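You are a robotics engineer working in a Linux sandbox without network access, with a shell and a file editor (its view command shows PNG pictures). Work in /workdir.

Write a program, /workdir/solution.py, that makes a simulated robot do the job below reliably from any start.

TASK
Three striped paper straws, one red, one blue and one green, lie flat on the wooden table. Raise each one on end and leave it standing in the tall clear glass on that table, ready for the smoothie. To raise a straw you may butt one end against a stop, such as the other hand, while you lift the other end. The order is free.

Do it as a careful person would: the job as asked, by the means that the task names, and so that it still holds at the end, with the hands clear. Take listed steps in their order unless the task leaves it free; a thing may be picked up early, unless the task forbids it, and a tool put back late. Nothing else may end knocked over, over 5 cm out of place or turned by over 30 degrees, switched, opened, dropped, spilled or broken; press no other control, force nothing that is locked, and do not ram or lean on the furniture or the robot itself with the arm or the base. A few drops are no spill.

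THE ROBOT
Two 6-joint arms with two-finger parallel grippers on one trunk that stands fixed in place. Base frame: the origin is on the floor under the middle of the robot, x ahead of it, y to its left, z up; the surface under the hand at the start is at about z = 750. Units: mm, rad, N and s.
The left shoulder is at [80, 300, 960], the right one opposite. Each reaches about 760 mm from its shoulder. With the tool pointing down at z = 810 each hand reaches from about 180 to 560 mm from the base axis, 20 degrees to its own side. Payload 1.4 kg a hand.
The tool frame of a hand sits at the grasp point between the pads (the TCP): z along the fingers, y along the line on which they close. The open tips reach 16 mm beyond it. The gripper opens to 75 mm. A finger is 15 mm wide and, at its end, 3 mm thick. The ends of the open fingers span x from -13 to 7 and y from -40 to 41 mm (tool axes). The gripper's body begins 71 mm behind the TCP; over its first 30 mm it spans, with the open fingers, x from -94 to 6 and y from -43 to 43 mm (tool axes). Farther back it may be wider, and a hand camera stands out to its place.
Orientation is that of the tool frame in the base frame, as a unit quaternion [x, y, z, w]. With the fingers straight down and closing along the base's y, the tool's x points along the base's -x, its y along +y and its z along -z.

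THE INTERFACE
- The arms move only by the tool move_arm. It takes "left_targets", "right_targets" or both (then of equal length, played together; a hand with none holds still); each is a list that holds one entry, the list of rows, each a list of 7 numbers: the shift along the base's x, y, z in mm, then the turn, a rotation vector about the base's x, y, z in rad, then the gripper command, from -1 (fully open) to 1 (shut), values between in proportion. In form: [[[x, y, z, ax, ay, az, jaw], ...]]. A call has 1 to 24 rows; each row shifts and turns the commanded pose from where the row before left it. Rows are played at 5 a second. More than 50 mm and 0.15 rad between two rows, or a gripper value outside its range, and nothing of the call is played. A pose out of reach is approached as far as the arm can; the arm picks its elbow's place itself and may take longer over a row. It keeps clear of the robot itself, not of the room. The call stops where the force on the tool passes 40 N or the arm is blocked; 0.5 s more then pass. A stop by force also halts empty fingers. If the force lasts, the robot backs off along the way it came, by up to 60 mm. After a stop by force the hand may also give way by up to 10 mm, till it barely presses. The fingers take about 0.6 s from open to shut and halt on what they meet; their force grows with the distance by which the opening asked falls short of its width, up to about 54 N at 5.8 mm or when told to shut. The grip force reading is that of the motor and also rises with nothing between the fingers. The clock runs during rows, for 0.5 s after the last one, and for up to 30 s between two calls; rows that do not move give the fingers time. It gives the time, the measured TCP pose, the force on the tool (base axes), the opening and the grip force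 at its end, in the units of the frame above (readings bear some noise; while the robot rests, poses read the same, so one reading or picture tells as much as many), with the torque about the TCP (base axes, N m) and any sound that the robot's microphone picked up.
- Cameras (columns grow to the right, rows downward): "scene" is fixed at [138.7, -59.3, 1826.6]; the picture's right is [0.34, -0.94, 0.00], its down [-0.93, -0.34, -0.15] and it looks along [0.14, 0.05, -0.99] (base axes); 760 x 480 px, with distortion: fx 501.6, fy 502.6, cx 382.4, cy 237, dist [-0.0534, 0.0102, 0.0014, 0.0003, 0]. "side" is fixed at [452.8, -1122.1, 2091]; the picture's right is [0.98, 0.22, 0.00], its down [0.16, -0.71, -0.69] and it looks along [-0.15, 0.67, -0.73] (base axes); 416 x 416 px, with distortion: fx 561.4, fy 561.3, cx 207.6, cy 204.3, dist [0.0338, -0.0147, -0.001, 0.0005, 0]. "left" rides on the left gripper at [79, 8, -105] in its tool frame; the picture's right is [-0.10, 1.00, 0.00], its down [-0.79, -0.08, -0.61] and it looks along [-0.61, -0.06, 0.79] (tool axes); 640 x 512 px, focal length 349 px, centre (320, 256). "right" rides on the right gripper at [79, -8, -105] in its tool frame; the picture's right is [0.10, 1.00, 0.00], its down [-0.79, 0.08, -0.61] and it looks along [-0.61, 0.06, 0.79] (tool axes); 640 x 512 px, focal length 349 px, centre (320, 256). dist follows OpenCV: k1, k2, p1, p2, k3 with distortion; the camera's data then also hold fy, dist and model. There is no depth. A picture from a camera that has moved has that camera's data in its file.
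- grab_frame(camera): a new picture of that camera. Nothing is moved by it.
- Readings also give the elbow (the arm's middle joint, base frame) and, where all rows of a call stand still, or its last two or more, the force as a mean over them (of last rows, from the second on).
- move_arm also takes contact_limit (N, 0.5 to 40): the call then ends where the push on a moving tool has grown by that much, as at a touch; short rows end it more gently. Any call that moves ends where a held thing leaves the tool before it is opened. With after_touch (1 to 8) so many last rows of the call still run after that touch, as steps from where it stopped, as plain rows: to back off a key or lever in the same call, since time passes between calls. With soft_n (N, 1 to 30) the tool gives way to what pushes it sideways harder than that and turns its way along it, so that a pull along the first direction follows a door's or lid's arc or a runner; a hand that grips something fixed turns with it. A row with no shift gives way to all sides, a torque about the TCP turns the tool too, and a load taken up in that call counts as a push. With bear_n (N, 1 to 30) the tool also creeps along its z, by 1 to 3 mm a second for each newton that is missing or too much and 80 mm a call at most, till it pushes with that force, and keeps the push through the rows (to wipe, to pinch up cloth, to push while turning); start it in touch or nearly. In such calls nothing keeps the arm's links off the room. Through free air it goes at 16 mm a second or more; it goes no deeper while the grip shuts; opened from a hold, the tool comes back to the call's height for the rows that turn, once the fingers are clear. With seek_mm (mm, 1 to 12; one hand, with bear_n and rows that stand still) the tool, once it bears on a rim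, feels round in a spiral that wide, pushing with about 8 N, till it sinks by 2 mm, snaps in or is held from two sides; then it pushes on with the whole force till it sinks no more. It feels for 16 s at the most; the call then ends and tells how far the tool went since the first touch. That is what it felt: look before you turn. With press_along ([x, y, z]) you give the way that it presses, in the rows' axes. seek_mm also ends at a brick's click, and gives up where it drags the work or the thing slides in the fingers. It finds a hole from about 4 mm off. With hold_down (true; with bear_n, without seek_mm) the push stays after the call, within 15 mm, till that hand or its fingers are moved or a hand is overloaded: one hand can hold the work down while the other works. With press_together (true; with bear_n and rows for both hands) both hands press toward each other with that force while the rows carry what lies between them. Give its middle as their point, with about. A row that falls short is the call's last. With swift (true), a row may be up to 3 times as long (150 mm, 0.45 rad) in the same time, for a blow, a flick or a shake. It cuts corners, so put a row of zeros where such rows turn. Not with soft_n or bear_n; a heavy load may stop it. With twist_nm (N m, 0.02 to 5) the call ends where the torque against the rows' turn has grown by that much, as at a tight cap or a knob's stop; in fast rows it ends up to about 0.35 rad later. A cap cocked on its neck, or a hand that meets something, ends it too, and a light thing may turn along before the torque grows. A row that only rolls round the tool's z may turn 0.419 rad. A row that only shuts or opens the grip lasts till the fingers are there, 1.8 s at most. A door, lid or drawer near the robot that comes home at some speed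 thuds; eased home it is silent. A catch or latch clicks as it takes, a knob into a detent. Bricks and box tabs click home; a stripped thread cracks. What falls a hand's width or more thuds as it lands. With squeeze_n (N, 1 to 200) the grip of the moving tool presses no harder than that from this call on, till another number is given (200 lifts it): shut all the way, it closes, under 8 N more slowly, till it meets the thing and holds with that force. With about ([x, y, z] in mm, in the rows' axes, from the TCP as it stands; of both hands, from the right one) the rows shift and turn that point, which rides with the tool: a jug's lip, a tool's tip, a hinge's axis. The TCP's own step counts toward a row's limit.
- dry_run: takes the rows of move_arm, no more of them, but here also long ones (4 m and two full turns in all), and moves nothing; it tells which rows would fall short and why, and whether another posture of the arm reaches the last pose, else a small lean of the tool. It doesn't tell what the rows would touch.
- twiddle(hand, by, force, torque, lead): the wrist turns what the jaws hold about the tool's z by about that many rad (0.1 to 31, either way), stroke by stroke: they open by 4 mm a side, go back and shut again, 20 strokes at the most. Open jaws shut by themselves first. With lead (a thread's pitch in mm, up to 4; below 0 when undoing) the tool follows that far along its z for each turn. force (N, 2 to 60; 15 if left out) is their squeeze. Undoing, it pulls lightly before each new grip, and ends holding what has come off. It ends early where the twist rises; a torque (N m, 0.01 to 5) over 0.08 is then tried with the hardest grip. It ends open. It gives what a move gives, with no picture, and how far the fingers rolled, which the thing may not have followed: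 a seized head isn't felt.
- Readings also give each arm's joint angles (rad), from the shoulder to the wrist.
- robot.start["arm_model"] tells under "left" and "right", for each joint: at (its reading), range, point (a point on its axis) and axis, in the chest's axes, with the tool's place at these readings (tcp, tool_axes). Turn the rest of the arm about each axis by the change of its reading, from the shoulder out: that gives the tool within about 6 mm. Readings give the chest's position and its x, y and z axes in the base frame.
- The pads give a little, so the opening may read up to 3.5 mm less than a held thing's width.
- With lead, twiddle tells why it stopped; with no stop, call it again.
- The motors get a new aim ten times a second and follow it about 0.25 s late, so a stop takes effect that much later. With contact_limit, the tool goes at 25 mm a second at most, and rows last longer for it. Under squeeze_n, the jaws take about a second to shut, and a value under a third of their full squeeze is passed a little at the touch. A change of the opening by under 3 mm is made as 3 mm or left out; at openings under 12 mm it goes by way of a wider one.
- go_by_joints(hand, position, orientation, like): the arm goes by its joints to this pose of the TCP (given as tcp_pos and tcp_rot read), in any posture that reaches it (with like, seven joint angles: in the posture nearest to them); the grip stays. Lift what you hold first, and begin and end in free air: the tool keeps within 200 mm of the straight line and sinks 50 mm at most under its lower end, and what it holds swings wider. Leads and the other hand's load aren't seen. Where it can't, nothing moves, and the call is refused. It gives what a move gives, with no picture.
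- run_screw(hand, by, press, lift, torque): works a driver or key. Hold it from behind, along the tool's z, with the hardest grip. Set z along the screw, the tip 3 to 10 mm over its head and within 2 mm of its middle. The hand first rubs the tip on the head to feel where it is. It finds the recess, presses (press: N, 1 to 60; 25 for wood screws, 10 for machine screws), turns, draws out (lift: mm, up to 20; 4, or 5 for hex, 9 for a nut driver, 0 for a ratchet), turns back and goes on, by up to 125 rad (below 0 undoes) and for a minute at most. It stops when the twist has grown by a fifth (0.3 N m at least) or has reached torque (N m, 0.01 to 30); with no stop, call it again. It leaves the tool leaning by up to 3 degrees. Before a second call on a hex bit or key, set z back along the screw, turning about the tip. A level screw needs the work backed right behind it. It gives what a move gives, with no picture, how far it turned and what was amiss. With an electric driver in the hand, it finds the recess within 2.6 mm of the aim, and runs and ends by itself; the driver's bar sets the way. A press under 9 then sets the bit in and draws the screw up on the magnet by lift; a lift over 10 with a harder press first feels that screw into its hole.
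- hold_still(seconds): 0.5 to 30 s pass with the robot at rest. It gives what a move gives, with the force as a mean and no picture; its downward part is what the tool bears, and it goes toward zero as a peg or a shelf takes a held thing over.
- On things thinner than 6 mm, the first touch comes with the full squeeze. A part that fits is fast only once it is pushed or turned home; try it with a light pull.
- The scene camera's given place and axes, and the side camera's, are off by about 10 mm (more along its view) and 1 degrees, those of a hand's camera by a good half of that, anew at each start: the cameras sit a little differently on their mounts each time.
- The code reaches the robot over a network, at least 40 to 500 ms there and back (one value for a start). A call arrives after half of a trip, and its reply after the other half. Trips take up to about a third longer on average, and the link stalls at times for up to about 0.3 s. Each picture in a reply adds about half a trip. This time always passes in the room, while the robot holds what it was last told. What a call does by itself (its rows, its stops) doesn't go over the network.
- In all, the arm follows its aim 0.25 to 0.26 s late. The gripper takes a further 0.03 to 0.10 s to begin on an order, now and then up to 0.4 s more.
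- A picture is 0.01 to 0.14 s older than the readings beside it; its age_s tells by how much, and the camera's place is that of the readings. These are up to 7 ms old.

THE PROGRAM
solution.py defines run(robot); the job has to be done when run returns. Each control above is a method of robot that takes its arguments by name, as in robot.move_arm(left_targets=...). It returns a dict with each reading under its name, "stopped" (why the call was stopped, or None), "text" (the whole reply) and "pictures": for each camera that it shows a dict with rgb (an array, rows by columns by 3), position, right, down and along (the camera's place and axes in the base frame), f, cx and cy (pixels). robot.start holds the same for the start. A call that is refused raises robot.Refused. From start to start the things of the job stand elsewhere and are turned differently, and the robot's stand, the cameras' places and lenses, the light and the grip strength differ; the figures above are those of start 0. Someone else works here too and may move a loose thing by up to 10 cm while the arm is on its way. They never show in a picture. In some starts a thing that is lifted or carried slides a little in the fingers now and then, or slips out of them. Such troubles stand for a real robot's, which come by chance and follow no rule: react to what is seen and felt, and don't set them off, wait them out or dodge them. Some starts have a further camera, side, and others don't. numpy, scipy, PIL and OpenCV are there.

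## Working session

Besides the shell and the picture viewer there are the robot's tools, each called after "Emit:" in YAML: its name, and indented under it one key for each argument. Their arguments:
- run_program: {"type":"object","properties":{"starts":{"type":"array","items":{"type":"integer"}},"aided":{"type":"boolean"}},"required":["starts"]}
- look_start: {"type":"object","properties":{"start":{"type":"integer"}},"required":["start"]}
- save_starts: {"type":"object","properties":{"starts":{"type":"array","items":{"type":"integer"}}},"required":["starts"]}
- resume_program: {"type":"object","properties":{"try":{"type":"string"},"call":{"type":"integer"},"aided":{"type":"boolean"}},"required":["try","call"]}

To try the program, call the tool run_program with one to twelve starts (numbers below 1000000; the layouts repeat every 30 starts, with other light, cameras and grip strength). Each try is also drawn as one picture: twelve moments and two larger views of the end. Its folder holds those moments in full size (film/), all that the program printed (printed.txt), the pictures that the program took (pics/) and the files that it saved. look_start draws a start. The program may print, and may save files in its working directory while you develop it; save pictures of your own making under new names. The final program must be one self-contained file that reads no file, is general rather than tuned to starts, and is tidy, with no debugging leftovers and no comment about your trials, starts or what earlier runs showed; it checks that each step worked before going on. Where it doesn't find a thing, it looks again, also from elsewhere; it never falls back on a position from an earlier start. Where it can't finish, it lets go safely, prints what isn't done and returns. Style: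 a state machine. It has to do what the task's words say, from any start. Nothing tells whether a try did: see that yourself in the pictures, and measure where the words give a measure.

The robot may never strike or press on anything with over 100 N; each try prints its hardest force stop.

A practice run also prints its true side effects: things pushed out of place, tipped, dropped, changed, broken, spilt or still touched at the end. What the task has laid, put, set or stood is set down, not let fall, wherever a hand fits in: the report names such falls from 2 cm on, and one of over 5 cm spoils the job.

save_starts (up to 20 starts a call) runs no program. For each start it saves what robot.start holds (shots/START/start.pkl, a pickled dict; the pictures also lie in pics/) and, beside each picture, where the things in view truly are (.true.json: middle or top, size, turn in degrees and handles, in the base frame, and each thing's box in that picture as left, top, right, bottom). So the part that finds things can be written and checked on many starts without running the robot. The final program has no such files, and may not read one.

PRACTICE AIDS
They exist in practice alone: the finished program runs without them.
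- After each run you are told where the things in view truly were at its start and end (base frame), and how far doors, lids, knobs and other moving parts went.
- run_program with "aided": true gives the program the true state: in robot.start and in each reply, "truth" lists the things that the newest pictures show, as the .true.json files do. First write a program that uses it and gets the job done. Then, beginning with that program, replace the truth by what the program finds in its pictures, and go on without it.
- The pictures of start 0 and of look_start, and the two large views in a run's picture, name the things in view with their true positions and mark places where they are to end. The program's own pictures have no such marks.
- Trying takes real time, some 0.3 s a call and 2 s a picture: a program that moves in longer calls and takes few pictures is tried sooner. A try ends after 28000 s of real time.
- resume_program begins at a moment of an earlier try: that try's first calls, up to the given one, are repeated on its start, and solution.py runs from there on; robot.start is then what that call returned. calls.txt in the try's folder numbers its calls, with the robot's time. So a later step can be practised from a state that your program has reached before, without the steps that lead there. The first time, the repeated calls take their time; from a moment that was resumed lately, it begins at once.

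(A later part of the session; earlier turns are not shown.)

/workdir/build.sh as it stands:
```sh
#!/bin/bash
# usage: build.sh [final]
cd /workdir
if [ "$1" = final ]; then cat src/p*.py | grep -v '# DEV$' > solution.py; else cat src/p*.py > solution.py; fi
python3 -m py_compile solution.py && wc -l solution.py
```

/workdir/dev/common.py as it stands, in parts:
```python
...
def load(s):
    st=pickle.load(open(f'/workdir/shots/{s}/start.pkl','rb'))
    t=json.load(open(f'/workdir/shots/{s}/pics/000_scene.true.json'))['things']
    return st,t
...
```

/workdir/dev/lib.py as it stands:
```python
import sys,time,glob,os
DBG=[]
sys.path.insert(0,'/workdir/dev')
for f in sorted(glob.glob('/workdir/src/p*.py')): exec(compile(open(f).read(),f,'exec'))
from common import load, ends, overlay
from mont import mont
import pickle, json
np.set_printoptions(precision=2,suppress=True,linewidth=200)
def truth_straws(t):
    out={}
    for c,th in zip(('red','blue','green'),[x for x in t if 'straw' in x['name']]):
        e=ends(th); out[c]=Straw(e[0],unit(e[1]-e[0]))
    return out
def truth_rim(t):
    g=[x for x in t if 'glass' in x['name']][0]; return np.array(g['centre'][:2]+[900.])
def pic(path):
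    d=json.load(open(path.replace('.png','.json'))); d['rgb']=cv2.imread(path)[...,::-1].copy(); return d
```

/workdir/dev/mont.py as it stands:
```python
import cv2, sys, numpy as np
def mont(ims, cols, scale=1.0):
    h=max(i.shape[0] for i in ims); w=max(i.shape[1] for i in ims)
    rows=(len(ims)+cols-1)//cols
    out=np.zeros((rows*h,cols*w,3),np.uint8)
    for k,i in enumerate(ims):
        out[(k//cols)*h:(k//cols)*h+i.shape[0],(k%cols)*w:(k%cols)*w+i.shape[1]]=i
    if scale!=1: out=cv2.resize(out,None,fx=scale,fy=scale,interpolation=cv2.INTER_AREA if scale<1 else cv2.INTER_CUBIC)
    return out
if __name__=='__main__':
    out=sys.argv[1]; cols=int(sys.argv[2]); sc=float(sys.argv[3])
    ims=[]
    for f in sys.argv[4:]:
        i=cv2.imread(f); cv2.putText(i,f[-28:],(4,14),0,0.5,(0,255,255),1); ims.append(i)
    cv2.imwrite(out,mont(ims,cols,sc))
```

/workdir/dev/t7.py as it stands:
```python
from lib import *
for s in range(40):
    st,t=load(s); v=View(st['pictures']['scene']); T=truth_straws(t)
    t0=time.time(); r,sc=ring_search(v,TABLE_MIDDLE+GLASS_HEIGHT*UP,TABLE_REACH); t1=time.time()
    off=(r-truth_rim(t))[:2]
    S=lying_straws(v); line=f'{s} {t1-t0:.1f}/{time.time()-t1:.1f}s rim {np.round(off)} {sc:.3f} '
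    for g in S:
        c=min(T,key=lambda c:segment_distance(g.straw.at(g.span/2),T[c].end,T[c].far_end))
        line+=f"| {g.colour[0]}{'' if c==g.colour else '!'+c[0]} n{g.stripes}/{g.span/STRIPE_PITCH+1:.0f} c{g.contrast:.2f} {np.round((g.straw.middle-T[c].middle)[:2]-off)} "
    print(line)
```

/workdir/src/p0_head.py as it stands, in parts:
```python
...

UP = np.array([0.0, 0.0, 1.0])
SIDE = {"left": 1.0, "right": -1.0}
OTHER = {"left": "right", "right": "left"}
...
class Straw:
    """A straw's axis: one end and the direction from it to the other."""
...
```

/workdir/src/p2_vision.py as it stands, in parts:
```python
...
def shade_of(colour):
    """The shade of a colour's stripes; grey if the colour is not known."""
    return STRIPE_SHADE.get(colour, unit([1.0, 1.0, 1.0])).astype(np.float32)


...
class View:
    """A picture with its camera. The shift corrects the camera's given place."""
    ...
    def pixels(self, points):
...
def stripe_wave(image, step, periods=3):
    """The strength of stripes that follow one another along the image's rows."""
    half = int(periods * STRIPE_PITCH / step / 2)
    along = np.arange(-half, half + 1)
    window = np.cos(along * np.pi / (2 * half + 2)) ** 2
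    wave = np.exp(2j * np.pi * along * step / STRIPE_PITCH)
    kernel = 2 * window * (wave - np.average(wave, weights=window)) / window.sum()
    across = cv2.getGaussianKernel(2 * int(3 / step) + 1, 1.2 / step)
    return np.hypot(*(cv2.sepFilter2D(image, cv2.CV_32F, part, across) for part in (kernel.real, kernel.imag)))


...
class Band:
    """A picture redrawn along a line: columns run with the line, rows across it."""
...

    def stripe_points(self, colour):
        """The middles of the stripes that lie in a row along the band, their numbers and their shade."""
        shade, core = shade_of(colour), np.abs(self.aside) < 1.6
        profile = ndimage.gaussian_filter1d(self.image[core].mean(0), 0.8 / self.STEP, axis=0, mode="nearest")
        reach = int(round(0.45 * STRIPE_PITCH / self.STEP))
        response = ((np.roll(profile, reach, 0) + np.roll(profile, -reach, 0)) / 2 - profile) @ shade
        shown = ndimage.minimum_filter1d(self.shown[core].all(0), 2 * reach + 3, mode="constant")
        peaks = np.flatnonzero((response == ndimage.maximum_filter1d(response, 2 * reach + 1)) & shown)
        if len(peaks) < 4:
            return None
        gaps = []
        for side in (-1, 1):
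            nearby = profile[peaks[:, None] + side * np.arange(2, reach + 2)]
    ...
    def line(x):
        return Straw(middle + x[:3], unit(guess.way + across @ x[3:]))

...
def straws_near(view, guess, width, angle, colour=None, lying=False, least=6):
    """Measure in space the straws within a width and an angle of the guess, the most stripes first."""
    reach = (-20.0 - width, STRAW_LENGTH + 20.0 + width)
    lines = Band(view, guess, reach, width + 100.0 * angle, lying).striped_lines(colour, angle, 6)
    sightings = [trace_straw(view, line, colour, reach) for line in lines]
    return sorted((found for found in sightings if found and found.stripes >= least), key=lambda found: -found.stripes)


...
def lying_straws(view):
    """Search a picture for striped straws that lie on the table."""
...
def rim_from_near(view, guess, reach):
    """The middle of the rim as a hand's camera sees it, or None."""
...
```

Emit:
run_program:
  starts: [1,0,4]

```text
start 1: the program ran to its end; ended at 229 s after 147 calls; force stops 0; side effects: none; picture: runs/007_start1/film.png
truly, at the start (base frame, mm): paper straw middle [448.0, -188.0, 753.0], turned 79.0 degrees; tall glass middle [490.0, -32.0, 825.0], turned -1.0 degrees; paper straw middle [385.0, 236.0, 753.0], turned -149.0 degrees; paper straw middle [332.0, -56.0, 753.0], turned -142.0 degrees; banana middle [717.0, 300.0, 769.0], turned 90.0 degrees
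truly, at the end (base frame, mm): paper straw middle [496.0, -11.0, 862.0], turned -85.0 degrees; tall glass middle [490.0, -32.0, 825.0], turned -1.0 degrees; paper straw middle [505.0, -47.0, 862.0], turned 139.0 degrees; paper straw middle [497.0, -51.0, 862.0], turned -64.0 degrees
 0.111
   lying [ 256.8 -109.9  753. ] [412.3  11.  753. ] n22 c0.84 False False
[148] CHOOSE
   plan left at [272.5 -97.7 753. ] way [0.8 0.6 0. ] pitch 0 tilt 5 over 20.0 relay False cost 2.2
[148] APPROACH
   seen green n12 m0.12 moved [6.3 6.8 4.5] slide 0.0/-9.2 slope 0.9 yaw 0.7 z 757.5
   ring [489.  -24.5 900. ] 0.112
   seen green n10 m0.11 moved [ 0.3 -1.7 -0.6] slide 0.0/0.8 slope 1.0 yaw 0.1 z 756.9
   ring [495.  -18.5 900. ] 0.113
   seen green n10 m0.08 moved [ 0.4 -2.1 -0.7] slide 0.0/1.0 slope 1.0 yaw -0.1 z 756.2
[167] GRASP
   touch miss [ 0.2 -1.3 -0.5] F [-1.0, 3.1, 4.4]
   closed 4.8 F 12.9
   held n10 pinch [ 2.   1.3 12.2] way [-0.5 -1. ] first 19.8 gap 4.8
[175] CARRY
   ring [495.  -18.5 900. ] 0.113
   descent [-30. -54.   0.] cost 1.9/2.2 watch [-107.8 -186.6  194. ] x [-0.9  0.3  0.1]
   held n6 pinch [ 2.   0.2 13.6] way [-0.8 -0.8] first -14.8 gap 4.8
[189] ALIGN
   standing? blue n15 top [ 17.8 -20.7  20.9] cross [ 16.3 -18.8   0. ] foot [   6.5   -6.4 -136. ] seen [  15.4 -125.4]
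   standing? red n21 top [ 6.3 38.8 56.2] cross [ 7.6 30.8  0. ] foot [  10.8   11.3 -136. ] seen [  50.7 -133.4]
   upright n16 m0.25 rise 15.5 seen rim [487.6 -32.5 904.9]
      tip [-14.8  15.9  59.5] lean [-2.9  0.2] rim [505.7 -32.4 884.5] d[ 10.7 -13.9 -15.5] over 19.7 way [0.6 2.3]
   descent [-30. -90.   0.] cost 1.0
   upright n21 m0.36 rise -0.1 seen rim [487.6 -32.7 904.8]
      tip [-0.6 -4.4 16.2] lean [ 0.1 -0. ] rim [504.6 -31.9 884.5] d[-1.1  0.5  0. ] over 19.7 way [0.8 2.4]
      miss -16.0 [-0.6  0.6  0.2 -0.6  0.6  0.2]
[193] LOWER
   inside n17 m0.25 first 17.2 depth off [ 1.8  2.9 -2.1]
      tip [  2.4  -6.3 -35. ] lean [-0.3 -0.9] rim [503.5 -31.2 884.5] d[-1.1  0.7  0. ] over 19.7 way [0.8 2.5]
      miss 35.0 [ 2.4 -1.3 -0.   2.2 -1.1 -0. ]
   inside n17 m0.62 first 6.3 depth off [ 0.9  1.4 -1. ]
      tip [ -2.   -4.2 -80.5] lean [ 0.9 -3.2] rim [502.  -30.2 884.5] d[-1.5  1.   0. ] over 19.6 way [0.8 2. ]
      miss 80.0 [-2.   0.8 -0.5 -0.8 -0.1 -0.5]
   felt [-3.6 -4.3 -4.  -3.6 -2.4 -0.3 -0.8] F [1.5, -1.2, -0.6]
   tip depth 135.2 spare 51.0
[206] RELEASE
[209] CHECK
   standing? red n20 top [ 6.6 39.5 55.7] cross [ 7.9 31.3  0. ] foot [  11.2   11.5 -136. ] seen [  50.3 -133.8]
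   standing? green n19 top [ 11.4 -30.1  54.9] cross [  9.9 -23.3   0. ] foot [   6.2   -6.3 -136. ] seen [  49.5 -126.3]
   in the glass: ['blue', 'red', 'green']
[222] SURVEY
   ring [495.  -18.5 900. ] 0.105
All straws stand in the glass.

start 0: the program ran to its end; ended at 286 s after 181 calls; force stops 0; side effects: none; picture: runs/007_start0/film.png
truly, at the start (base frame, mm): paper straw middle [279.0, -253.0, 753.0], turned -16.0 degrees; tall glass middle [415.0, 127.0, 825.0], turned -74.0 degrees; paper straw middle [319.0, 209.0, 753.0], turned 171.0 degrees; paper straw middle [208.0, -60.0, 753.0], turned 86.0 degrees; banana middle [609.0, 300.0, 769.0], turned 90.0 degrees
truly, at the end (base frame, mm): paper straw middle [433.0, 138.0, 862.0], turned 22.0 degrees; tall glass middle [415.0, 127.0, 825.0], turned -74.0 degrees; paper straw middle [419.0, 140.0, 862.0], turned 77.0 degrees; paper straw middle [429.0, 113.0, 862.0], turned -49.0 degrees
 right at [419.3 -71.7 753. ] way [-0.5  0.9 -0. ] pitch 0 tilt 0 over 20.0 relay False cost 0.2
[210] APPROACH
   seen blue n10 m0.12 moved [-6.  10.9 -0.4] slide 0.0/-12.4 slope 1.5 yaw -3.0 z 752.6
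   ring [414. 118. 900.] 0.094
   seen blue n9 m0.08 moved [ 4.7 -0.7 -0.4] slide 0.0/2.8 slope 1.4 yaw -0.2 z 752.2
   ring [406.5 130.  900. ] 0.099
   seen blue n9 m0.11 moved [2.4 0.6 0.7] slide 0.0/0.6 slope 1.3 yaw 0.0 z 752.9
[226] GRASP
   touch miss [ 0.8  0.4 -0.2] F [-0.5, 0.1, 4.0]
   closed 4.8 F 12.2
   held n6 pinch [ 2.   0.9 12.1] way [-0.2 -2.2] first -7.8 gap 4.9
[234] CARRY
   ring [406.5 130.  900. ] 0.095
   descent [40. 90.  0.] cost 0.6/0.9 watch [-138.5  165.1  194. ] x [-0.9 -0.5  0.1]
   held n9 pinch [ 2.   0.  14.2] way [-0.6  1.2] first 28.7 gap 4.9
[249] ALIGN
   standing? red n21 top [27.4 18.2 56.2] cross [21.9 13.7  0. ] foot [   8.4    2.9 -136. ] seen [  50.7 -133.9]
   standing? green n22 top [ 26.3 -28.6  56. ] cross [ 21.3 -22.4   0. ] foot [   9.    -7.3 -136. ] seen [  50.5 -133.6]
   upright n15 m0.12 rise 13.6 seen rim [412.3 126.6 908.7]
      tip [-11.4   0.2  70.7] lean [-7.5 -0.6] rim [429.  123.6 886.4] d[ 22.5  -6.4 -13.6] over 18.8 way [-5.2  3.5]
   descent [40. 90.  0.] cost 0.6
   upright n19 m0.59 rise 1.3 seen rim [412.5 126.5 908.6]
      tip [ 1.9  3.3 16.2] lean [-0.3  1. ] rim [427.8 123.5 886.4] d[-1.2 -0.1  0. ] over 20.0 way [-5.9  3.2]
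      miss -16.0 [ 1.9 -1.7  0.2  1.9 -1.7  0.2]
[252] LOWER
   inside n18 m0.58 first 16.8 depth off [ 1.2 -1.4 -1.2]
      tip [  0.7   4.7 -34.1] lean [0.3 1.6] rim [426.7 122.5 886.4] d[-1.1 -1.   0. ] over 20.0 way [-6.   2.7]
      miss 35.0 [ 0.7 -0.3  0.9  0.9  0.   0.9]
   inside n15 m0.43 first 37.5 depth off [ 4.8 -5.1 -4.6]
      tip [ -1.5   6.4 -79.2] lean [0.7 2.1] rim [427.1 122.8 886.4] d[0.4 0.3 0. ] over 20.0 way [-6.   2.4]
      miss 80.0 [-1.5  1.4  0.8 -0.6  0.7  0.8]
   felt [-4.1 -3.6 -4.1 -4.9 -3.  -0.3 -0.3] F [1.6, 2.3, 0.2]
   tip depth 136.1 spare 50.9
[266] RELEASE
[269] CHECK
   standing? red n13 top [34.3 11.3 53.3] cross [27.8  7.7  0. ] foot [  11.2   -1.4 -136. ] seen [ 47.9 -66.1]
   standing? green n22 top [ 26.8 -29.1  55.6] cross [ 21.7 -22.8   0. ] foot [   9.1   -7.3 -136. ] seen [  50.2 -133.9]
   standing? blue n12 top [13.5  2.6 53.4] cross [12.9  4.1  0. ] foot [  11.6    7.9 -136. ] seen [ 47.9 -67.2]
   in the glass: ['red', 'green', 'blue']
[281] SURVEY
   ring [406.5 130.  900. ] 0.095
All straws stand in the glass.

start 4: the program ran to its end; ended at 430 s after 209 calls; force stops 0; side effects: none; picture: runs/007_start4/film.png
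truly, at the start (base frame, mm): paper straw middle [298.0, -138.0, 753.0], turned 10.0 degrees; tall glass middle [403.0, 203.0, 825.0], turned -90.0 degrees; paper straw middle [272.0, 273.0, 753.0], turned -176.0 degrees; paper straw middle [210.0, 133.0, 753.0], turned 131.0 degrees; banana middle [600.0, 410.0, 769.0], turned 90.0 degrees
truly, at the end (base frame, mm): paper straw middle [416.0, 198.0, 858.0], turned -68.0 degrees; tall glass middle [403.0, 203.0, 825.0], turned -90.0 degrees; paper straw middle [404.0, 181.0, 862.0], turned 75.0 degrees; paper straw middle [389.0, 194.0, 860.0], turned 50.0 degrees
3. ] way [0.7 0.7 0. ] pitch 10 tilt 0 over 20.0 relay False cost 1.2
[334] APPROACH
   seen blue n10 m0.21 moved [ 6.6 24.6  1.5] slide 0.0/-22.4 slope -0.0 yaw 2.2 z 754.5
   ring [397.5 197.5 900. ] 0.094
   seen blue n9 m0.42 moved [ 3.2 -1.  -0.1] slide 0.0/-1.4 slope -0.0 yaw 0.5 z 754.3
   ring [403.5 223.  900. ] 0.087
   seen blue n10 m0.35 moved [ 0.5 -2.2 -0.4] slide 0.0/1.3 slope 0.3 yaw -0.1 z 753.9
[356] GRASP
   touch miss [ 1.8 -2.4  2. ] F [-2.4, 0.6, 3.1]
   closed 5.0 F 13.0
   held n7 pinch [ 1.7  3.  14.3] way [ 0.5 10.4] first -5.9 gap 5.0
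[368] CARRY
   ring [403.5 223.  900. ] 0.088
   descent [-50. -72.   0.] cost 1.6/1.7 watch [-138.5 -165.1  194. ] x [-0.9  0.5  0.1]
   held n7 pinch [ 1.6  1.  15.2] way [ 0.7 10.3] first -5.9 gap 5.0
[387] ALIGN
   standing? red n18 top [ 25.7 -33.9  48.8] cross [ 18.2 -17.6   0. ] foot [  -2.7   27.5 -136. ] seen [  43.7 -131. ]
   standing? green n22 top [-29.9 -29.1  59.5] cross [-21.6 -16.5   0. ] foot [  -2.9   12.4 -136. ] seen [  54.2 -126.1]
   upright n18 m0.09 rise 13.7 seen rim [399.6 206.3 906. ]
      tip [ 4.9 36.8 63.2] lean [-2.8 -2.7] rim [398.7 203.6 886.3] d[ -4.8 -19.4 -13.7] over 19.6 way [ 4.6 10.6]
   descent [-50. -72.   0.] cost 1.4
   upright n19 m0.11 rise 16.9 seen rim [399.5 206.2 906.1]
      tip [-0.  -3.1 22.7] lean [-0.5  0.2] rim [400.8 202.  886.3] d[ 2.1 -1.6  0. ] over 24.6 way [ 4.6 10.5]
      miss -16.0 [-1.6  1.7  6.7 -1.6  1.7  6.7]
[391] LOWER
   inside n18 m0.48 first 17.1 depth off [-0.8 -0.7  0.6]
      tip [ -0.3  -3.3 -35.8] lean [ 0.7 -1.4] rim [401.5 201.2 886.3] d[ 0.7 -0.8  0. ] over 24.7 way [ 4.5 10.2]
      miss 35.0 [-1.9  1.4 -0.8 -1.6  1.2 -0.8]
   inside n16 m0.28 first 24.1 depth off [ 0.7  0.6 -0.1]
      tip [  2.3  -3.9 -78.6] lean [ 0.4 -2.1] rim [402.4 200.1 886.3] d[ 0.9 -1.   0. ] over 24.7 way [ 4.5 10.5]
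      miss 80.0 [0.7 0.9 1.4 0.1 1.4 1.4]
   felt [-4.3 -4.7 -3.7 -3.9 -0.4 -0.3] F [2.5, 0.1, -0.8]
   tip depth 132.5 spare 47.5
[408] RELEASE
[411] CHECK
   standing? red n10 top [ 12.6  -6.2 -34.5] cross [ 17.6 -17.7   0. ] foot [  -2.1   27.6 -136. ] seen [ -39.7 -131.3]
   standing? green n22 top [-29.1 -28.1  58. ] cross [-21.  -15.8   0. ] foot [  -2.   13. -136.] seen [  52.7 -127.6]
   standing? blue n14 top [ -3.3 -32.8  36.6] cross [ -3.  -27.5   0. ] foot [  -1.7   -7.8 -136. ] seen [ 31.2 -91.5]
   in the glass: ['red', 'green', 'blue']
[418] SURVEY
   ring [403.5 221.5 900. ] 0.103
All straws stand in the glass.
```

```bash
cd /workdir && sed -i '/# DEV$/s/print(/note(/' src/p*.py && python3 - <<'EOF'
p='src/p0_head.py'; s=open(p).read()
s=s.replace('''UP = np.array([0.0, 0.0, 1.0])
''','''def note(text): open("log.txt", "a").write(str(text) + "\\n")  # DEV
import builtins  # DEV
def print(*a, **k): builtins.print(*a, **k); note("!! " + " ".join(map(str, a)))  # DEV
UP = np.array([0.0, 0.0, 1.0])
''')
open(p,'w').write(s)
EOF
echo "print=__builtins__.print if hasattr(__builtins__,'print') else __builtins__['print']
def note(t): print(t)" >> dev/lib.py
./build.sh; grep -v "^      \|ring\|standing?" runs/007_start4/printed.txt | cut -c1-170 | head -90
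```

```text
1593 solution.py
[0] SURVEY
   lying [169.5 268.8 753. ] [365.8 284.6 753. ] n22 c1.11 False False
   lying [ 199. -161.  753.] [ 392.7 -124.9  753. ] n22 c1.19 False False
   lying [140.6 206.1 753. ] [270.5  58.  753. ] n17 c0.95 False False
[9] CHOOSE
   plan right at [ 373.1 -128.6  753. ] way [-1.  -0.2 -0. ] pitch 0 tilt 0 over 20.0 relay False cost 0.2
[9] APPROACH
   seen red n14 m0.10 moved [-0.3  3.2 -1.1] slide 0.0/0.2 slope 0.3 yaw -2.4 z 751.9
   seen red n11 m0.06 moved [ 0.5  0.7 -0.4] slide 0.0/0.5 slope 0.2 yaw -0.4 z 751.5
   seen red n11 m0.09 moved [0.1 0.2 0.2] slide 0.0/0.1 slope 0.1 yaw -0.0 z 751.8
[27] GRASP
   touch miss [1.3 1.  1. ] F [-0.6, 0.6, 5.6]
   closed 5.0 F 13.4
   held n8 pinch [ 2.   0.2 14.3] way [-0.3 -0.3] first -8.4 gap 5.0
[36] CARRY
   descent [40. 54.  0.] cost 0.1/0.4 watch [-186.6  107.8  194. ] x [-0.7 -0.7  0.1]
   held n8 pinch [ 2.   1.2 15.3] way [-0.4 -0.3] first -8.6 gap 5.0
[51] ALIGN
   upright n19 m0.11 rise -6.3 seen rim [399.4 191.5 904.2]
   descent [40. 54.  0.] cost 0.1
   upright n19 m0.14 rise 0.1 seen rim [398.5 192.3 905.1]
[55] LOWER
   inside n18 m0.15 first 13.5 depth off [-0.4  0.2  0.3]
   inside n17 m0.17 first 10.3 depth off [ 1.1 -0.7 -0.4]
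   felt [-3.  -2.5 -2.4 -2.7 -4.1 -2.9 -4.2 -1.5 -0.3] F [-0.6, -1.0, 0.0]
   tip depth 139.4 spare 50.1
[76] RELEASE
[80] CHECK
   in the glass: ['red']
[93] SURVEY
   lying [169.2 272.1 753. ] [365.6 287.7 753. ] n22 c1.09 False False
   lying [140.4 209.3 753. ] [270.2  61.2 753. ] n17 c0.98 False False
[98] CHOOSE
   plan right at [257.   76.2 753. ] way [-0.7  0.8 -0. ] pitch 0 tilt 0 over 20.0 relay False cost 1.5
[98] APPROACH
   seen green n14 m0.12 moved [ 4.  -2.7  2.2] slide 0.0/4.6 slope 0.4 yaw -2.6 z 755.2
   seen green n11 m0.10 moved [ 2.   1.  -0.9] slide 0.0/0.5 slope 0.5 yaw -0.2 z 754.3
   seen green n11 m0.11 moved [-0.1  0.7 -0.2] slide 0.0/-0.6 slope 0.4 yaw -0.0 z 754.1
[117] GRASP
   touch miss [1.3 2.5 1.3] F [1.2, 1.4, 4.3]
   closed 5.0 F 13.0
   held n9 pinch [ 2.   0.9 14.7] way [-0.2 -0.2] first -6.0 gap 5.0
[130] CARRY
   descent [40. 54.  0.] cost 1.5/1.9 watch [-186.6  107.8  194. ] x [-0.7 -0.7  0.1]
   held n9 pinch [ 2.   0.1 15.4] way [-0.2  0.1] first -5.7 gap 5.0
[145] ALIGN
   upright n18 m0.15 rise -2.4 seen rim [398.7 192.  904.4]
   descent [40. 54.  0.] cost 1.5
   upright n18 m0.52 rise 0.4 seen rim [398.7 192.  904.5]
[148] LOWER
   felt [-3.7 -4.3 -3.4 -4.3 -3.4 -0.3 -0.8] F [1.9, 4.1, -0.7]
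   tip depth 136.8 spare 49.2
[165] RELEASE
[169] CHECK
   in the glass: ['red', 'green']
[182] SURVEY
   lying [169.1 272.1 753. ] [365.5 287.8 753. ] n22 c1.10 False False
   lying [306.3 247.1 753. ] [501.4 220.2 753. ] n11 c0.49 False False
[187] CHOOSE
   plan left at [345.6 286.2 753. ] way [-1.  -0.1 -0. ] pitch 0 tilt 10 over 20.0 relay False cost 3.6
[187] APPROACH
   seen blue n12 m0.14 moved [ -4.  -12.   -0.2] slide 0.0/-5.2 slope 4.5 yaw 1.9 z 752.8
   seen blue n10 m0.11 moved [ 3.9  0.9 -0. ] slide 0.0/4.0 slope 4.2 yaw -0.0 z 752.8
   seen blue n10 m0.14 moved [ 2.   0.5 -0.1] slide 0.0/2.1 slope 4.0 yaw 0.1 z 752.7
[202] GRASP
   touch miss [0.5 0.7 2.6] F [-2.0, 1.1, 9.0]
   closed 5.0 F 13.2
   held n6 pinch [ 2.  -0.1 13.7] way [ 0.5 -3.9] first -11.8 gap 4.8
[212] CARRY
   descent [-60. -54.   0.] cost 5.1/5.2 watch [-165.1 -138.5  194. ] x [-0.8  0.6  0.1]
   held n6 pinch [ 2.1  0.6 15. ] way [ 0.5 -3.7] first -11.2 gap 4.8
[233] ALIGN
   upright n19 m0.14 rise 7.8 seen rim [401.9 206.6 905.4]
align: the straw cannot go in from here
[233] RECOVER
[243] CARRY
   descent [-60. -72.   0.] cost 3.1/3.2 watch [ -73.7 -202.5  194. ] x [ 0.8 -0.5  0.1]
   held n6 pinch [ 2.1  0.6 15. ] way [ 0.5 -3.9] first -11.4 gap 4.8
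[257] ALIGN
   upright n19 m0.10 rise 6.7 seen rim [403.7 198.7 902.1]
align: the straw cannot go in from here
[257] RECOVER
[270] CARRY
   descent [-60. -54.   0.] cost 3.0/3.1 watch [-165.1 -138.5  194. ] x [-0.8  0.6  0.1]
   held n6 pinch [ 2.1  0.7 15.3] way [ 0.6 -3.6] first -11.2 gap 4.8
[282] ALIGN
   upright n19 m0.10 rise 6.5 seen rim [401.  206.5 905.9]
align: the straw cannot go in from here
[282] RECOVER
[293] LAY_DOWN
```

View /workdir/runs/007_start4/film.png

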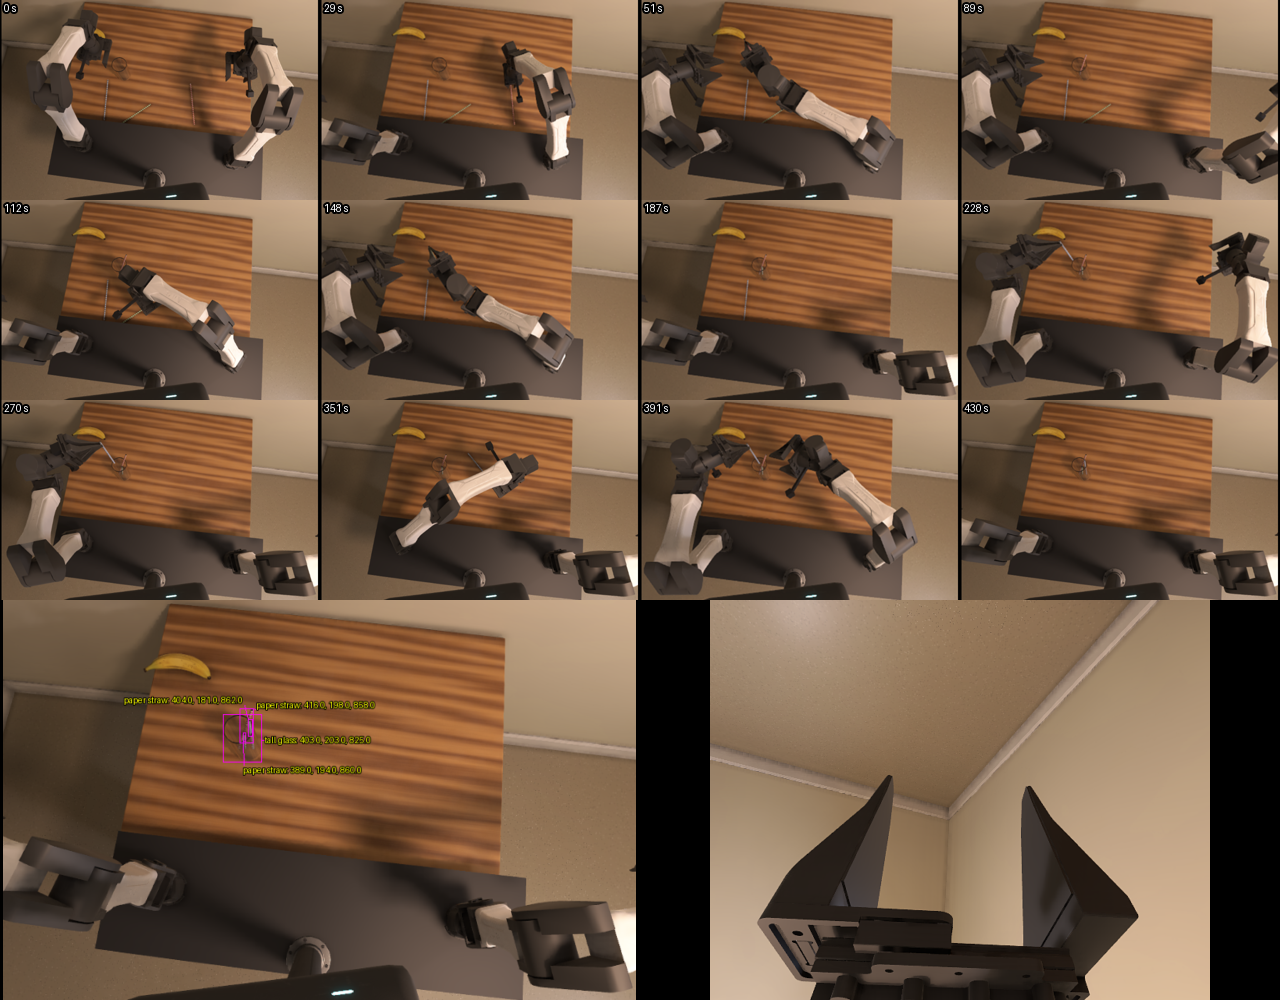

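```bash
cd /workdir && python3 - <<'EOF'
import sys; sys.path.insert(0,'dev')
from lib import *
P='runs/006_start1/pics/'
rows=[]
for name,col,depth in [('034_right','blue',-14),('140_right','green',-50),('143_right','green',-14),('170_right','green',-14),('149_right','green',85),('204_right','green',-50)]:
    v=View(pic(P+name+'.png'))
    rim=rim_from_near(v,np.array([486,-31,900.]),60.)
    g=Straw(rim-depth*UP+np.array([-20,10,0.])*(depth==-50),UP)
    f=straws_near(v,g,45 if depth==-50 else 14,0.2,col,least=8)[0]
    b=Band(v,f.straw,(-15,215),8.0)
    im=np.clip(np.exp(b.image)-14,0,255).astype(np.uint8)[...,::-1]
    im=cv2.resize(im,None,fx=4,fy=4,interpolation=cv2.INTER_CUBIC)
    pts,nums,_=b.stripe_points(col)
    for p in pts:
        a=(p-b.line.end)@b.line.way; c=(p-b.line.end)@b.across
        cv2.circle(im,(int((a-b.along[0])/0.6*4+2),int((c-b.aside[0])/0.6*4+2)),3,(0,255,255),-1)
    rows.append(im)
cv2.imwrite('v/a.png',np.vstack(rows))
EOF
```

```text
(no output)
```

View /workdir/v/a.png

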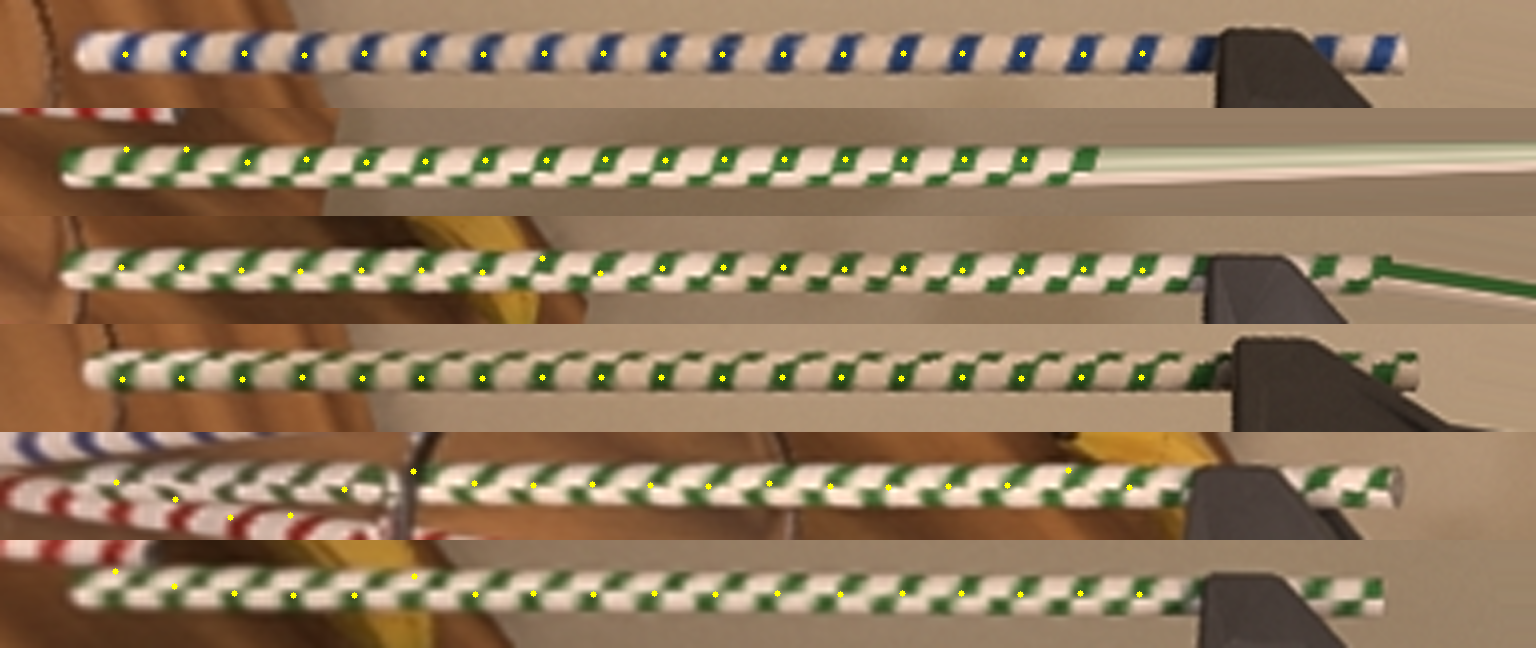

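```bash
cd /workdir && python3 dev/t7.py > /tmp/t7_old.txt 2>&1; python3 - <<'EOF'
p='src/p2_vision.py'; s=open(p).read()
s=s.replace('''    across = cv2.getGaussianKernel(2 * int(3 / step) + 1, 1.2 / step)
    return np.hypot(*(cv2.sepFilter2D(image, cv2.CV_32F, part, across) for part in (kernel.real, kernel.imag)))
''','''    fine, broad = (cv2.getGaussianKernel(2 * int(3 / step) + 1, width / step) for width in (0.6, 1.0))
    strength = np.hypot(*(cv2.sepFilter2D(image, cv2.CV_32F, part, fine) for part in (kernel.real, kernel.imag)))
    return cv2.sepFilter2D(strength, cv2.CV_32F, np.ones(1), broad)
''')
s=s.replace('''        shade, core = shade_of(colour), np.abs(self.aside) < 1.6
        profile = ndimage.gaussian_filter1d(self.image[core].mean(0), 0.8 / self.STEP, axis=0, mode="nearest")
''','''        shade = shade_of(colour)
        core = self.clearest_rows(shade)
        profile = ndimage.gaussian_filter1d(self.image[core].mean(0), 0.8 / self.STEP, axis=0, mode="nearest")
''')
s=s.replace('''    def stripe_points(self, colour):''','''    def clearest_rows(self, shade):
        """The middle of the straw, or one side of it where the stripes break at the paper's seam."""
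        cores = [np.abs(self.aside - middle) < half for middle, half in ((0.0, 1.6), (-1.5, 1.0), (1.5, 1.0))]
        waves = [stripe_wave(self.image[core].mean(0, keepdims=True) @ shade, self.STEP) for core in cores]
        return cores[np.argmax([np.percentile(wave, 65) for wave in waves] * np.array([1.3, 1.0, 1.0]))]

    def stripe_points(self, colour):''')
open(p,'w').write(s)
EOF
python3 dev/t14.py | cut -c1-200; python3 dev/t7.py > /tmp/t7_new.txt 2>&1; diff <(sed 's/ [0-9.]*\/[0-9.]*s//; s/ c[0-9.]* \[[^]]*\]//g' /tmp/t7_old.txt) <(sed 's/ [0-9.]*\/[0-9.]*s//; s/ c[0-9.]* \[[^]]*\]//g' /tmp/t7_new.txt)
```

```text
029_right blue -50 [(17, 0.12, [-31.0, 12.0, 60.0], [-2.8, 0.5])]
034_right blue -14 [(18, 0.11, [5.0, -4.0, 29.0], [-0.1, -0.0])]
037_right blue 35 [(18, 0.12, [5.0, -5.0, -21.0], [0.9, -0.6])]
039_right blue 85 [(18, 0.2, [7.0, -2.0, -72.0], [3.4, -1.1])]
041_right blue 120 [(10, 0.12, [14.0, 0.0, -123.0], [4.8, -1.8])]
046_right blue 120 [(17, 0.27, [-8.0, -12.0, -105.0], [0.6, -4.2])]
090_left red -50 [(19, 0.13, [-14.0, -0.0, 51.0], [4.6, -0.5])]
092_left red -50 [(16, 0.13, [-11.0, -4.0, 92.0], [2.0, -1.8])]
095_left red -14 [(19, 0.1, [2.0, 3.0, 50.0], [0.6, -0.9]), (19, 0.1, [2.0, 3.0, 50.0], [0.6, -0.9])]
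098_left red 35 [(19, 0.12, [2.0, 5.0, -4.0], [1.0, 0.7]), (19, 0.12, [2.0, 5.0, -4.0], [1.0, 0.7])]
100_left red 85 [(18, 0.19, [1.0, 6.0, -57.0], [3.1, 1.2])]
102_left red 120 [(17, 0.2, [2.0, 6.0, -94.0], [2.9, 2.7])]
140_right green -50 [(16, 0.15, [-20.0, 14.0, 61.0], [-3.2, 0.1]), (16, 0.16, [-20.0, 14.0, 61.0], [-3.2, 0.1])]
143_right green -14 [(18, 0.19, [1.0, -2.0, 30.0], [-0.1, 0.2])]
146_right green 35 [(20, 0.3, [4.0, -4.0, -19.0], [-0.0, -0.6])]
149_right green 85 [(20, 0.45, [2.0, -5.0, -73.0], [0.4, -2.0])]
166_right green -50 [(16, 0.11, [-25.0, 19.0, 62.0], [0.5, 1.4])]
170_right green -14 [(18, 0.12, [4.0, -3.0, 20.0], [-0.0, -0.5])]
174_right green 35 [(18, 0.13, [8.0, -2.0, -27.0], [0.9, -0.3])]
177_right green 85 [(17, 0.18, [6.0, 0.0, -81.0], [4.3, -0.9])]
179_right green 120 [(11, 0.3, [13.0, -1.0, -53.0], [4.2, -0.8])]
204_right green -50 [(20, 0.16, [-14.0, 24.0, 64.0], [-2.3, -0.9]), (18, 0.11, [-14.0, 23.0, 60.0], [-2.5, -0.9]), (18, 0.11, [-14.0, 23.0, 60.0], [-2.4, -0.8])]
207_right green -14 [(18, 0.1, [12.0, 6.0, 19.0], [0.5, 2.2])]
212_right green 35 [(18, 0.19, [6.0, -1.0, -30.0], [1.2, 1.1])]
214_right green 85 [(12, 0.22, [7.0, 4.0, -28.0], [2.8, 0.4])]
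223_right green 120 [(19, 0.34, [6.0, 1.0, -99.0], [4.3, 1.6])]
059_right red []
059_right green []
059_right blue [(21, [18.0, -28.0, 58.0], [1.0, -5.0, -136.0]), (21, [18.0, -28.0, 59.0], [1.0, -5.0, -136.0])]
112_left red [(22, [7.0, 30.0, 57.0], [1.0, 6.0, -138.0]), (22, [7.0, 30.0, 57.0], [1.0, 6.0, -138.0]), (22, [7.0, 30.0, 57.0], [1.0, 6.0, -138.0])]
112_left green []
112_left blue [(21, [24.0, -35.0, 54.0], [-10.0, -6.0, -138.0])]
140_right red [(20, [2.0, 40.0, 56.0], [13.0, 9.0, -138.0]), (20, [2.0, 40.0, 56.0], [13.0, 9.0, -138.0])]
140_right green [(16, [-28.0, 14.0, 205.0], [-17.0, 14.0, 8.0])]
140_right blue [(15, [9.0, -29.0, 23.0], [-5.0, -2.0, -172.0])]
166_right red [(20, [4.0, 37.0, 56.0], [13.0, 7.0, -138.0]), (20, [4.0, 37.0, 56.0], [13.0, 7.0, -138.0])]
166_right green [(16, [-24.0, 23.0, 206.0], [-26.0, 18.0, 9.0]), (16, [-24.0, 23.0, 206.0], [-26.0, 18.0, 9.0]), (16, [-24.0, 23.0, 206.0], [-26.0, 18.0, 9.0])]
166_right blue [(21, [19.0, -29.0, 58.0], [1.0, -6.0, -137.0]), (21, [20.0, -29.0, 58.0], [1.0, -6.0, -137.0])]
204_right red [(21, [5.0, 41.0, 54.0], [13.0, 12.0, -141.0])]
204_right green [(18, [-22.0, 20.0, 222.0], [-13.0, 24.0, 25.0])]
204_right blue [(15, [36.0, -14.0, 49.0], [-0.0, -4.0, -145.0])]
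233_right red [(21, [6.0, 42.0, 53.0], [14.0, 12.0, -142.0]), (21, [6.0, 41.0, 53.0], [14.0, 12.0, -141.0])]
233_right green [(22, [34.0, -8.0, 61.0], [3.0, -6.0, -134.0])]
233_right blue [(15, [33.0, -15.0, 52.0], [1.0, -6.0, -142.0])]
9c9
< 8 rim [ -3. -24.] 0.119 | g n22/22 | g!b n22/22 | r n22/22 
---
> 8 rim [ -3. -24.] 0.119 | g n22/22 | r n22/22 | g!b n22/22 | r n12/20 
17c17
< 16 rim [ 5. -6.] 0.090 | g!b n22/22 | r n21/22 | g n22/22 
---
> 16 rim [ 5. -6.] 0.090 | b n22/22 | r n21/22 | g n22/22 
35c35
< 34 rim [ -7. -12.] 0.114 | r n22/22 | g!b n21/21 | g n19/19 
---
> 34 rim [ -7. -12.] 0.114 | r n22/22 | g n19/19 | g!b n21/21 
37c37
< 36 rim [10.  8.] 0.119 | g!b n22/22 | r n22/22 | g n22/22 
---
> 36 rim [10.  8.] 0.119 | g!b n22/22 | r n22/22 | g n22/22 | r n9/9 
```

```bash
cd /workdir && grep -E "^(8|36|31) " /tmp/t7_new.txt; cat dev/t7.py; python3 - <<'EOF'
import sys; sys.path.insert(0,'dev')
from lib import *
ims=[]
for s in (8,36):
    st=load(s); st=st[0] if isinstance(st,tuple) else st
    v=View(st['pictures']['scene'])
    im=v.rgb[...,::-1].copy(); im=cv2.resize(im,None,fx=2,fy=2,interpolation=cv2.INTER_CUBIC)
    for f in lying_straws(v):
        p=v.pixels(f.seen)*2+0.5
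        print(s,f.straw.end,f.straw.far_end,f.stripes,f.contrast,f.misfit)
        for q in p: cv2.circle(im,tuple(int(x) for x in q),6,(0,255,255),1)
    ims.append(im[0:700,200:1200])
cv2.imwrite('v/a.png',np.hstack(ims))
EOF
```

```text
8 0.4/1.8s rim [ -3. -24.] 0.119 | g n22/22 c1.07 [-0. -5.] | r n22/22 c1.05 [-1. -1.] | g!b n22/22 c1.07 [-3. -6.] | r n12/20 c0.46 [-245.  -36.] 
31 0.4/1.7s rim [-6.  2.] 0.104 | r n20/20 c1.00 [ 1. 14.] | g!b n22/22 c0.98 [4. 6.] | g n22/22 c0.95 [-2.  2.] | g!b n9/9 c0.44 [ 10. 265.] 
36 0.6/3.5s rim [10.  8.] 0.119 | g!b n22/22 c0.75 [ 2. -0.] | r n22/22 c0.70 [1. 1.] | g n22/22 c0.63 [2. 2.] | r n9/9 c0.28 [ -54. -219.] 
from lib import *
for s in range(40):
    st,t=load(s); v=View(st['pictures']['scene']); T=truth_straws(t)
    t0=time.time(); r,sc=ring_search(v,TABLE_MIDDLE+GLASS_HEIGHT*UP,TABLE_REACH); t1=time.time()
    off=(r-truth_rim(t))[:2]
    S=lying_straws(v); line=f'{s} {t1-t0:.1f}/{time.time()-t1:.1f}s rim {np.round(off)} {sc:.3f} '
    for g in S:
        c=min(T,key=lambda c:segment_distance(g.straw.at(g.span/2),T[c].end,T[c].far_end))
        line+=f"| {g.colour[0]}{'' if c==g.colour else '!'+c[0]} n{g.stripes}/{g.span/STRIPE_PITCH+1:.0f} c{g.contrast:.2f} {np.round((g.straw.middle-T[c].middle)[:2]-off)} "
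    print(line)
8 [168.   -32.94 753.  ] [ 281.65 -193.86  753.  ] 22 1.0688759 0.14198381175062105
8 [ 297.77 -233.78  753.  ] [ 489.3  -187.67  753.  ] 22 1.049699 0.14210986074736556
8 [266.6   3.5 753. ] [342.8  185.16 753.  ] 22 1.06914 0.07159362814228011
8 [ 151.   -344.21  753.  ] [ 148.44 -147.23  753.  ] 12 0.4597353 0.36119967288494714
36 [363.1  152.91 753.  ] [559.74 140.96 753.  ] 22 0.74621916 0.1889325130492213
36 [ 363.67 -196.77  753.  ] [ 538.91 -286.76  753.  ] 22 0.6997082 0.1325230735565472
36 [ 276.   -164.61  753.  ] [377.96   3.95 753.  ] 22 0.63374305 0.11550397170690363
36 [ 298.85 -476.    753.  ] [ 493.96 -448.78  753.  ] 9 0.28345403 0.3332827616191345
```

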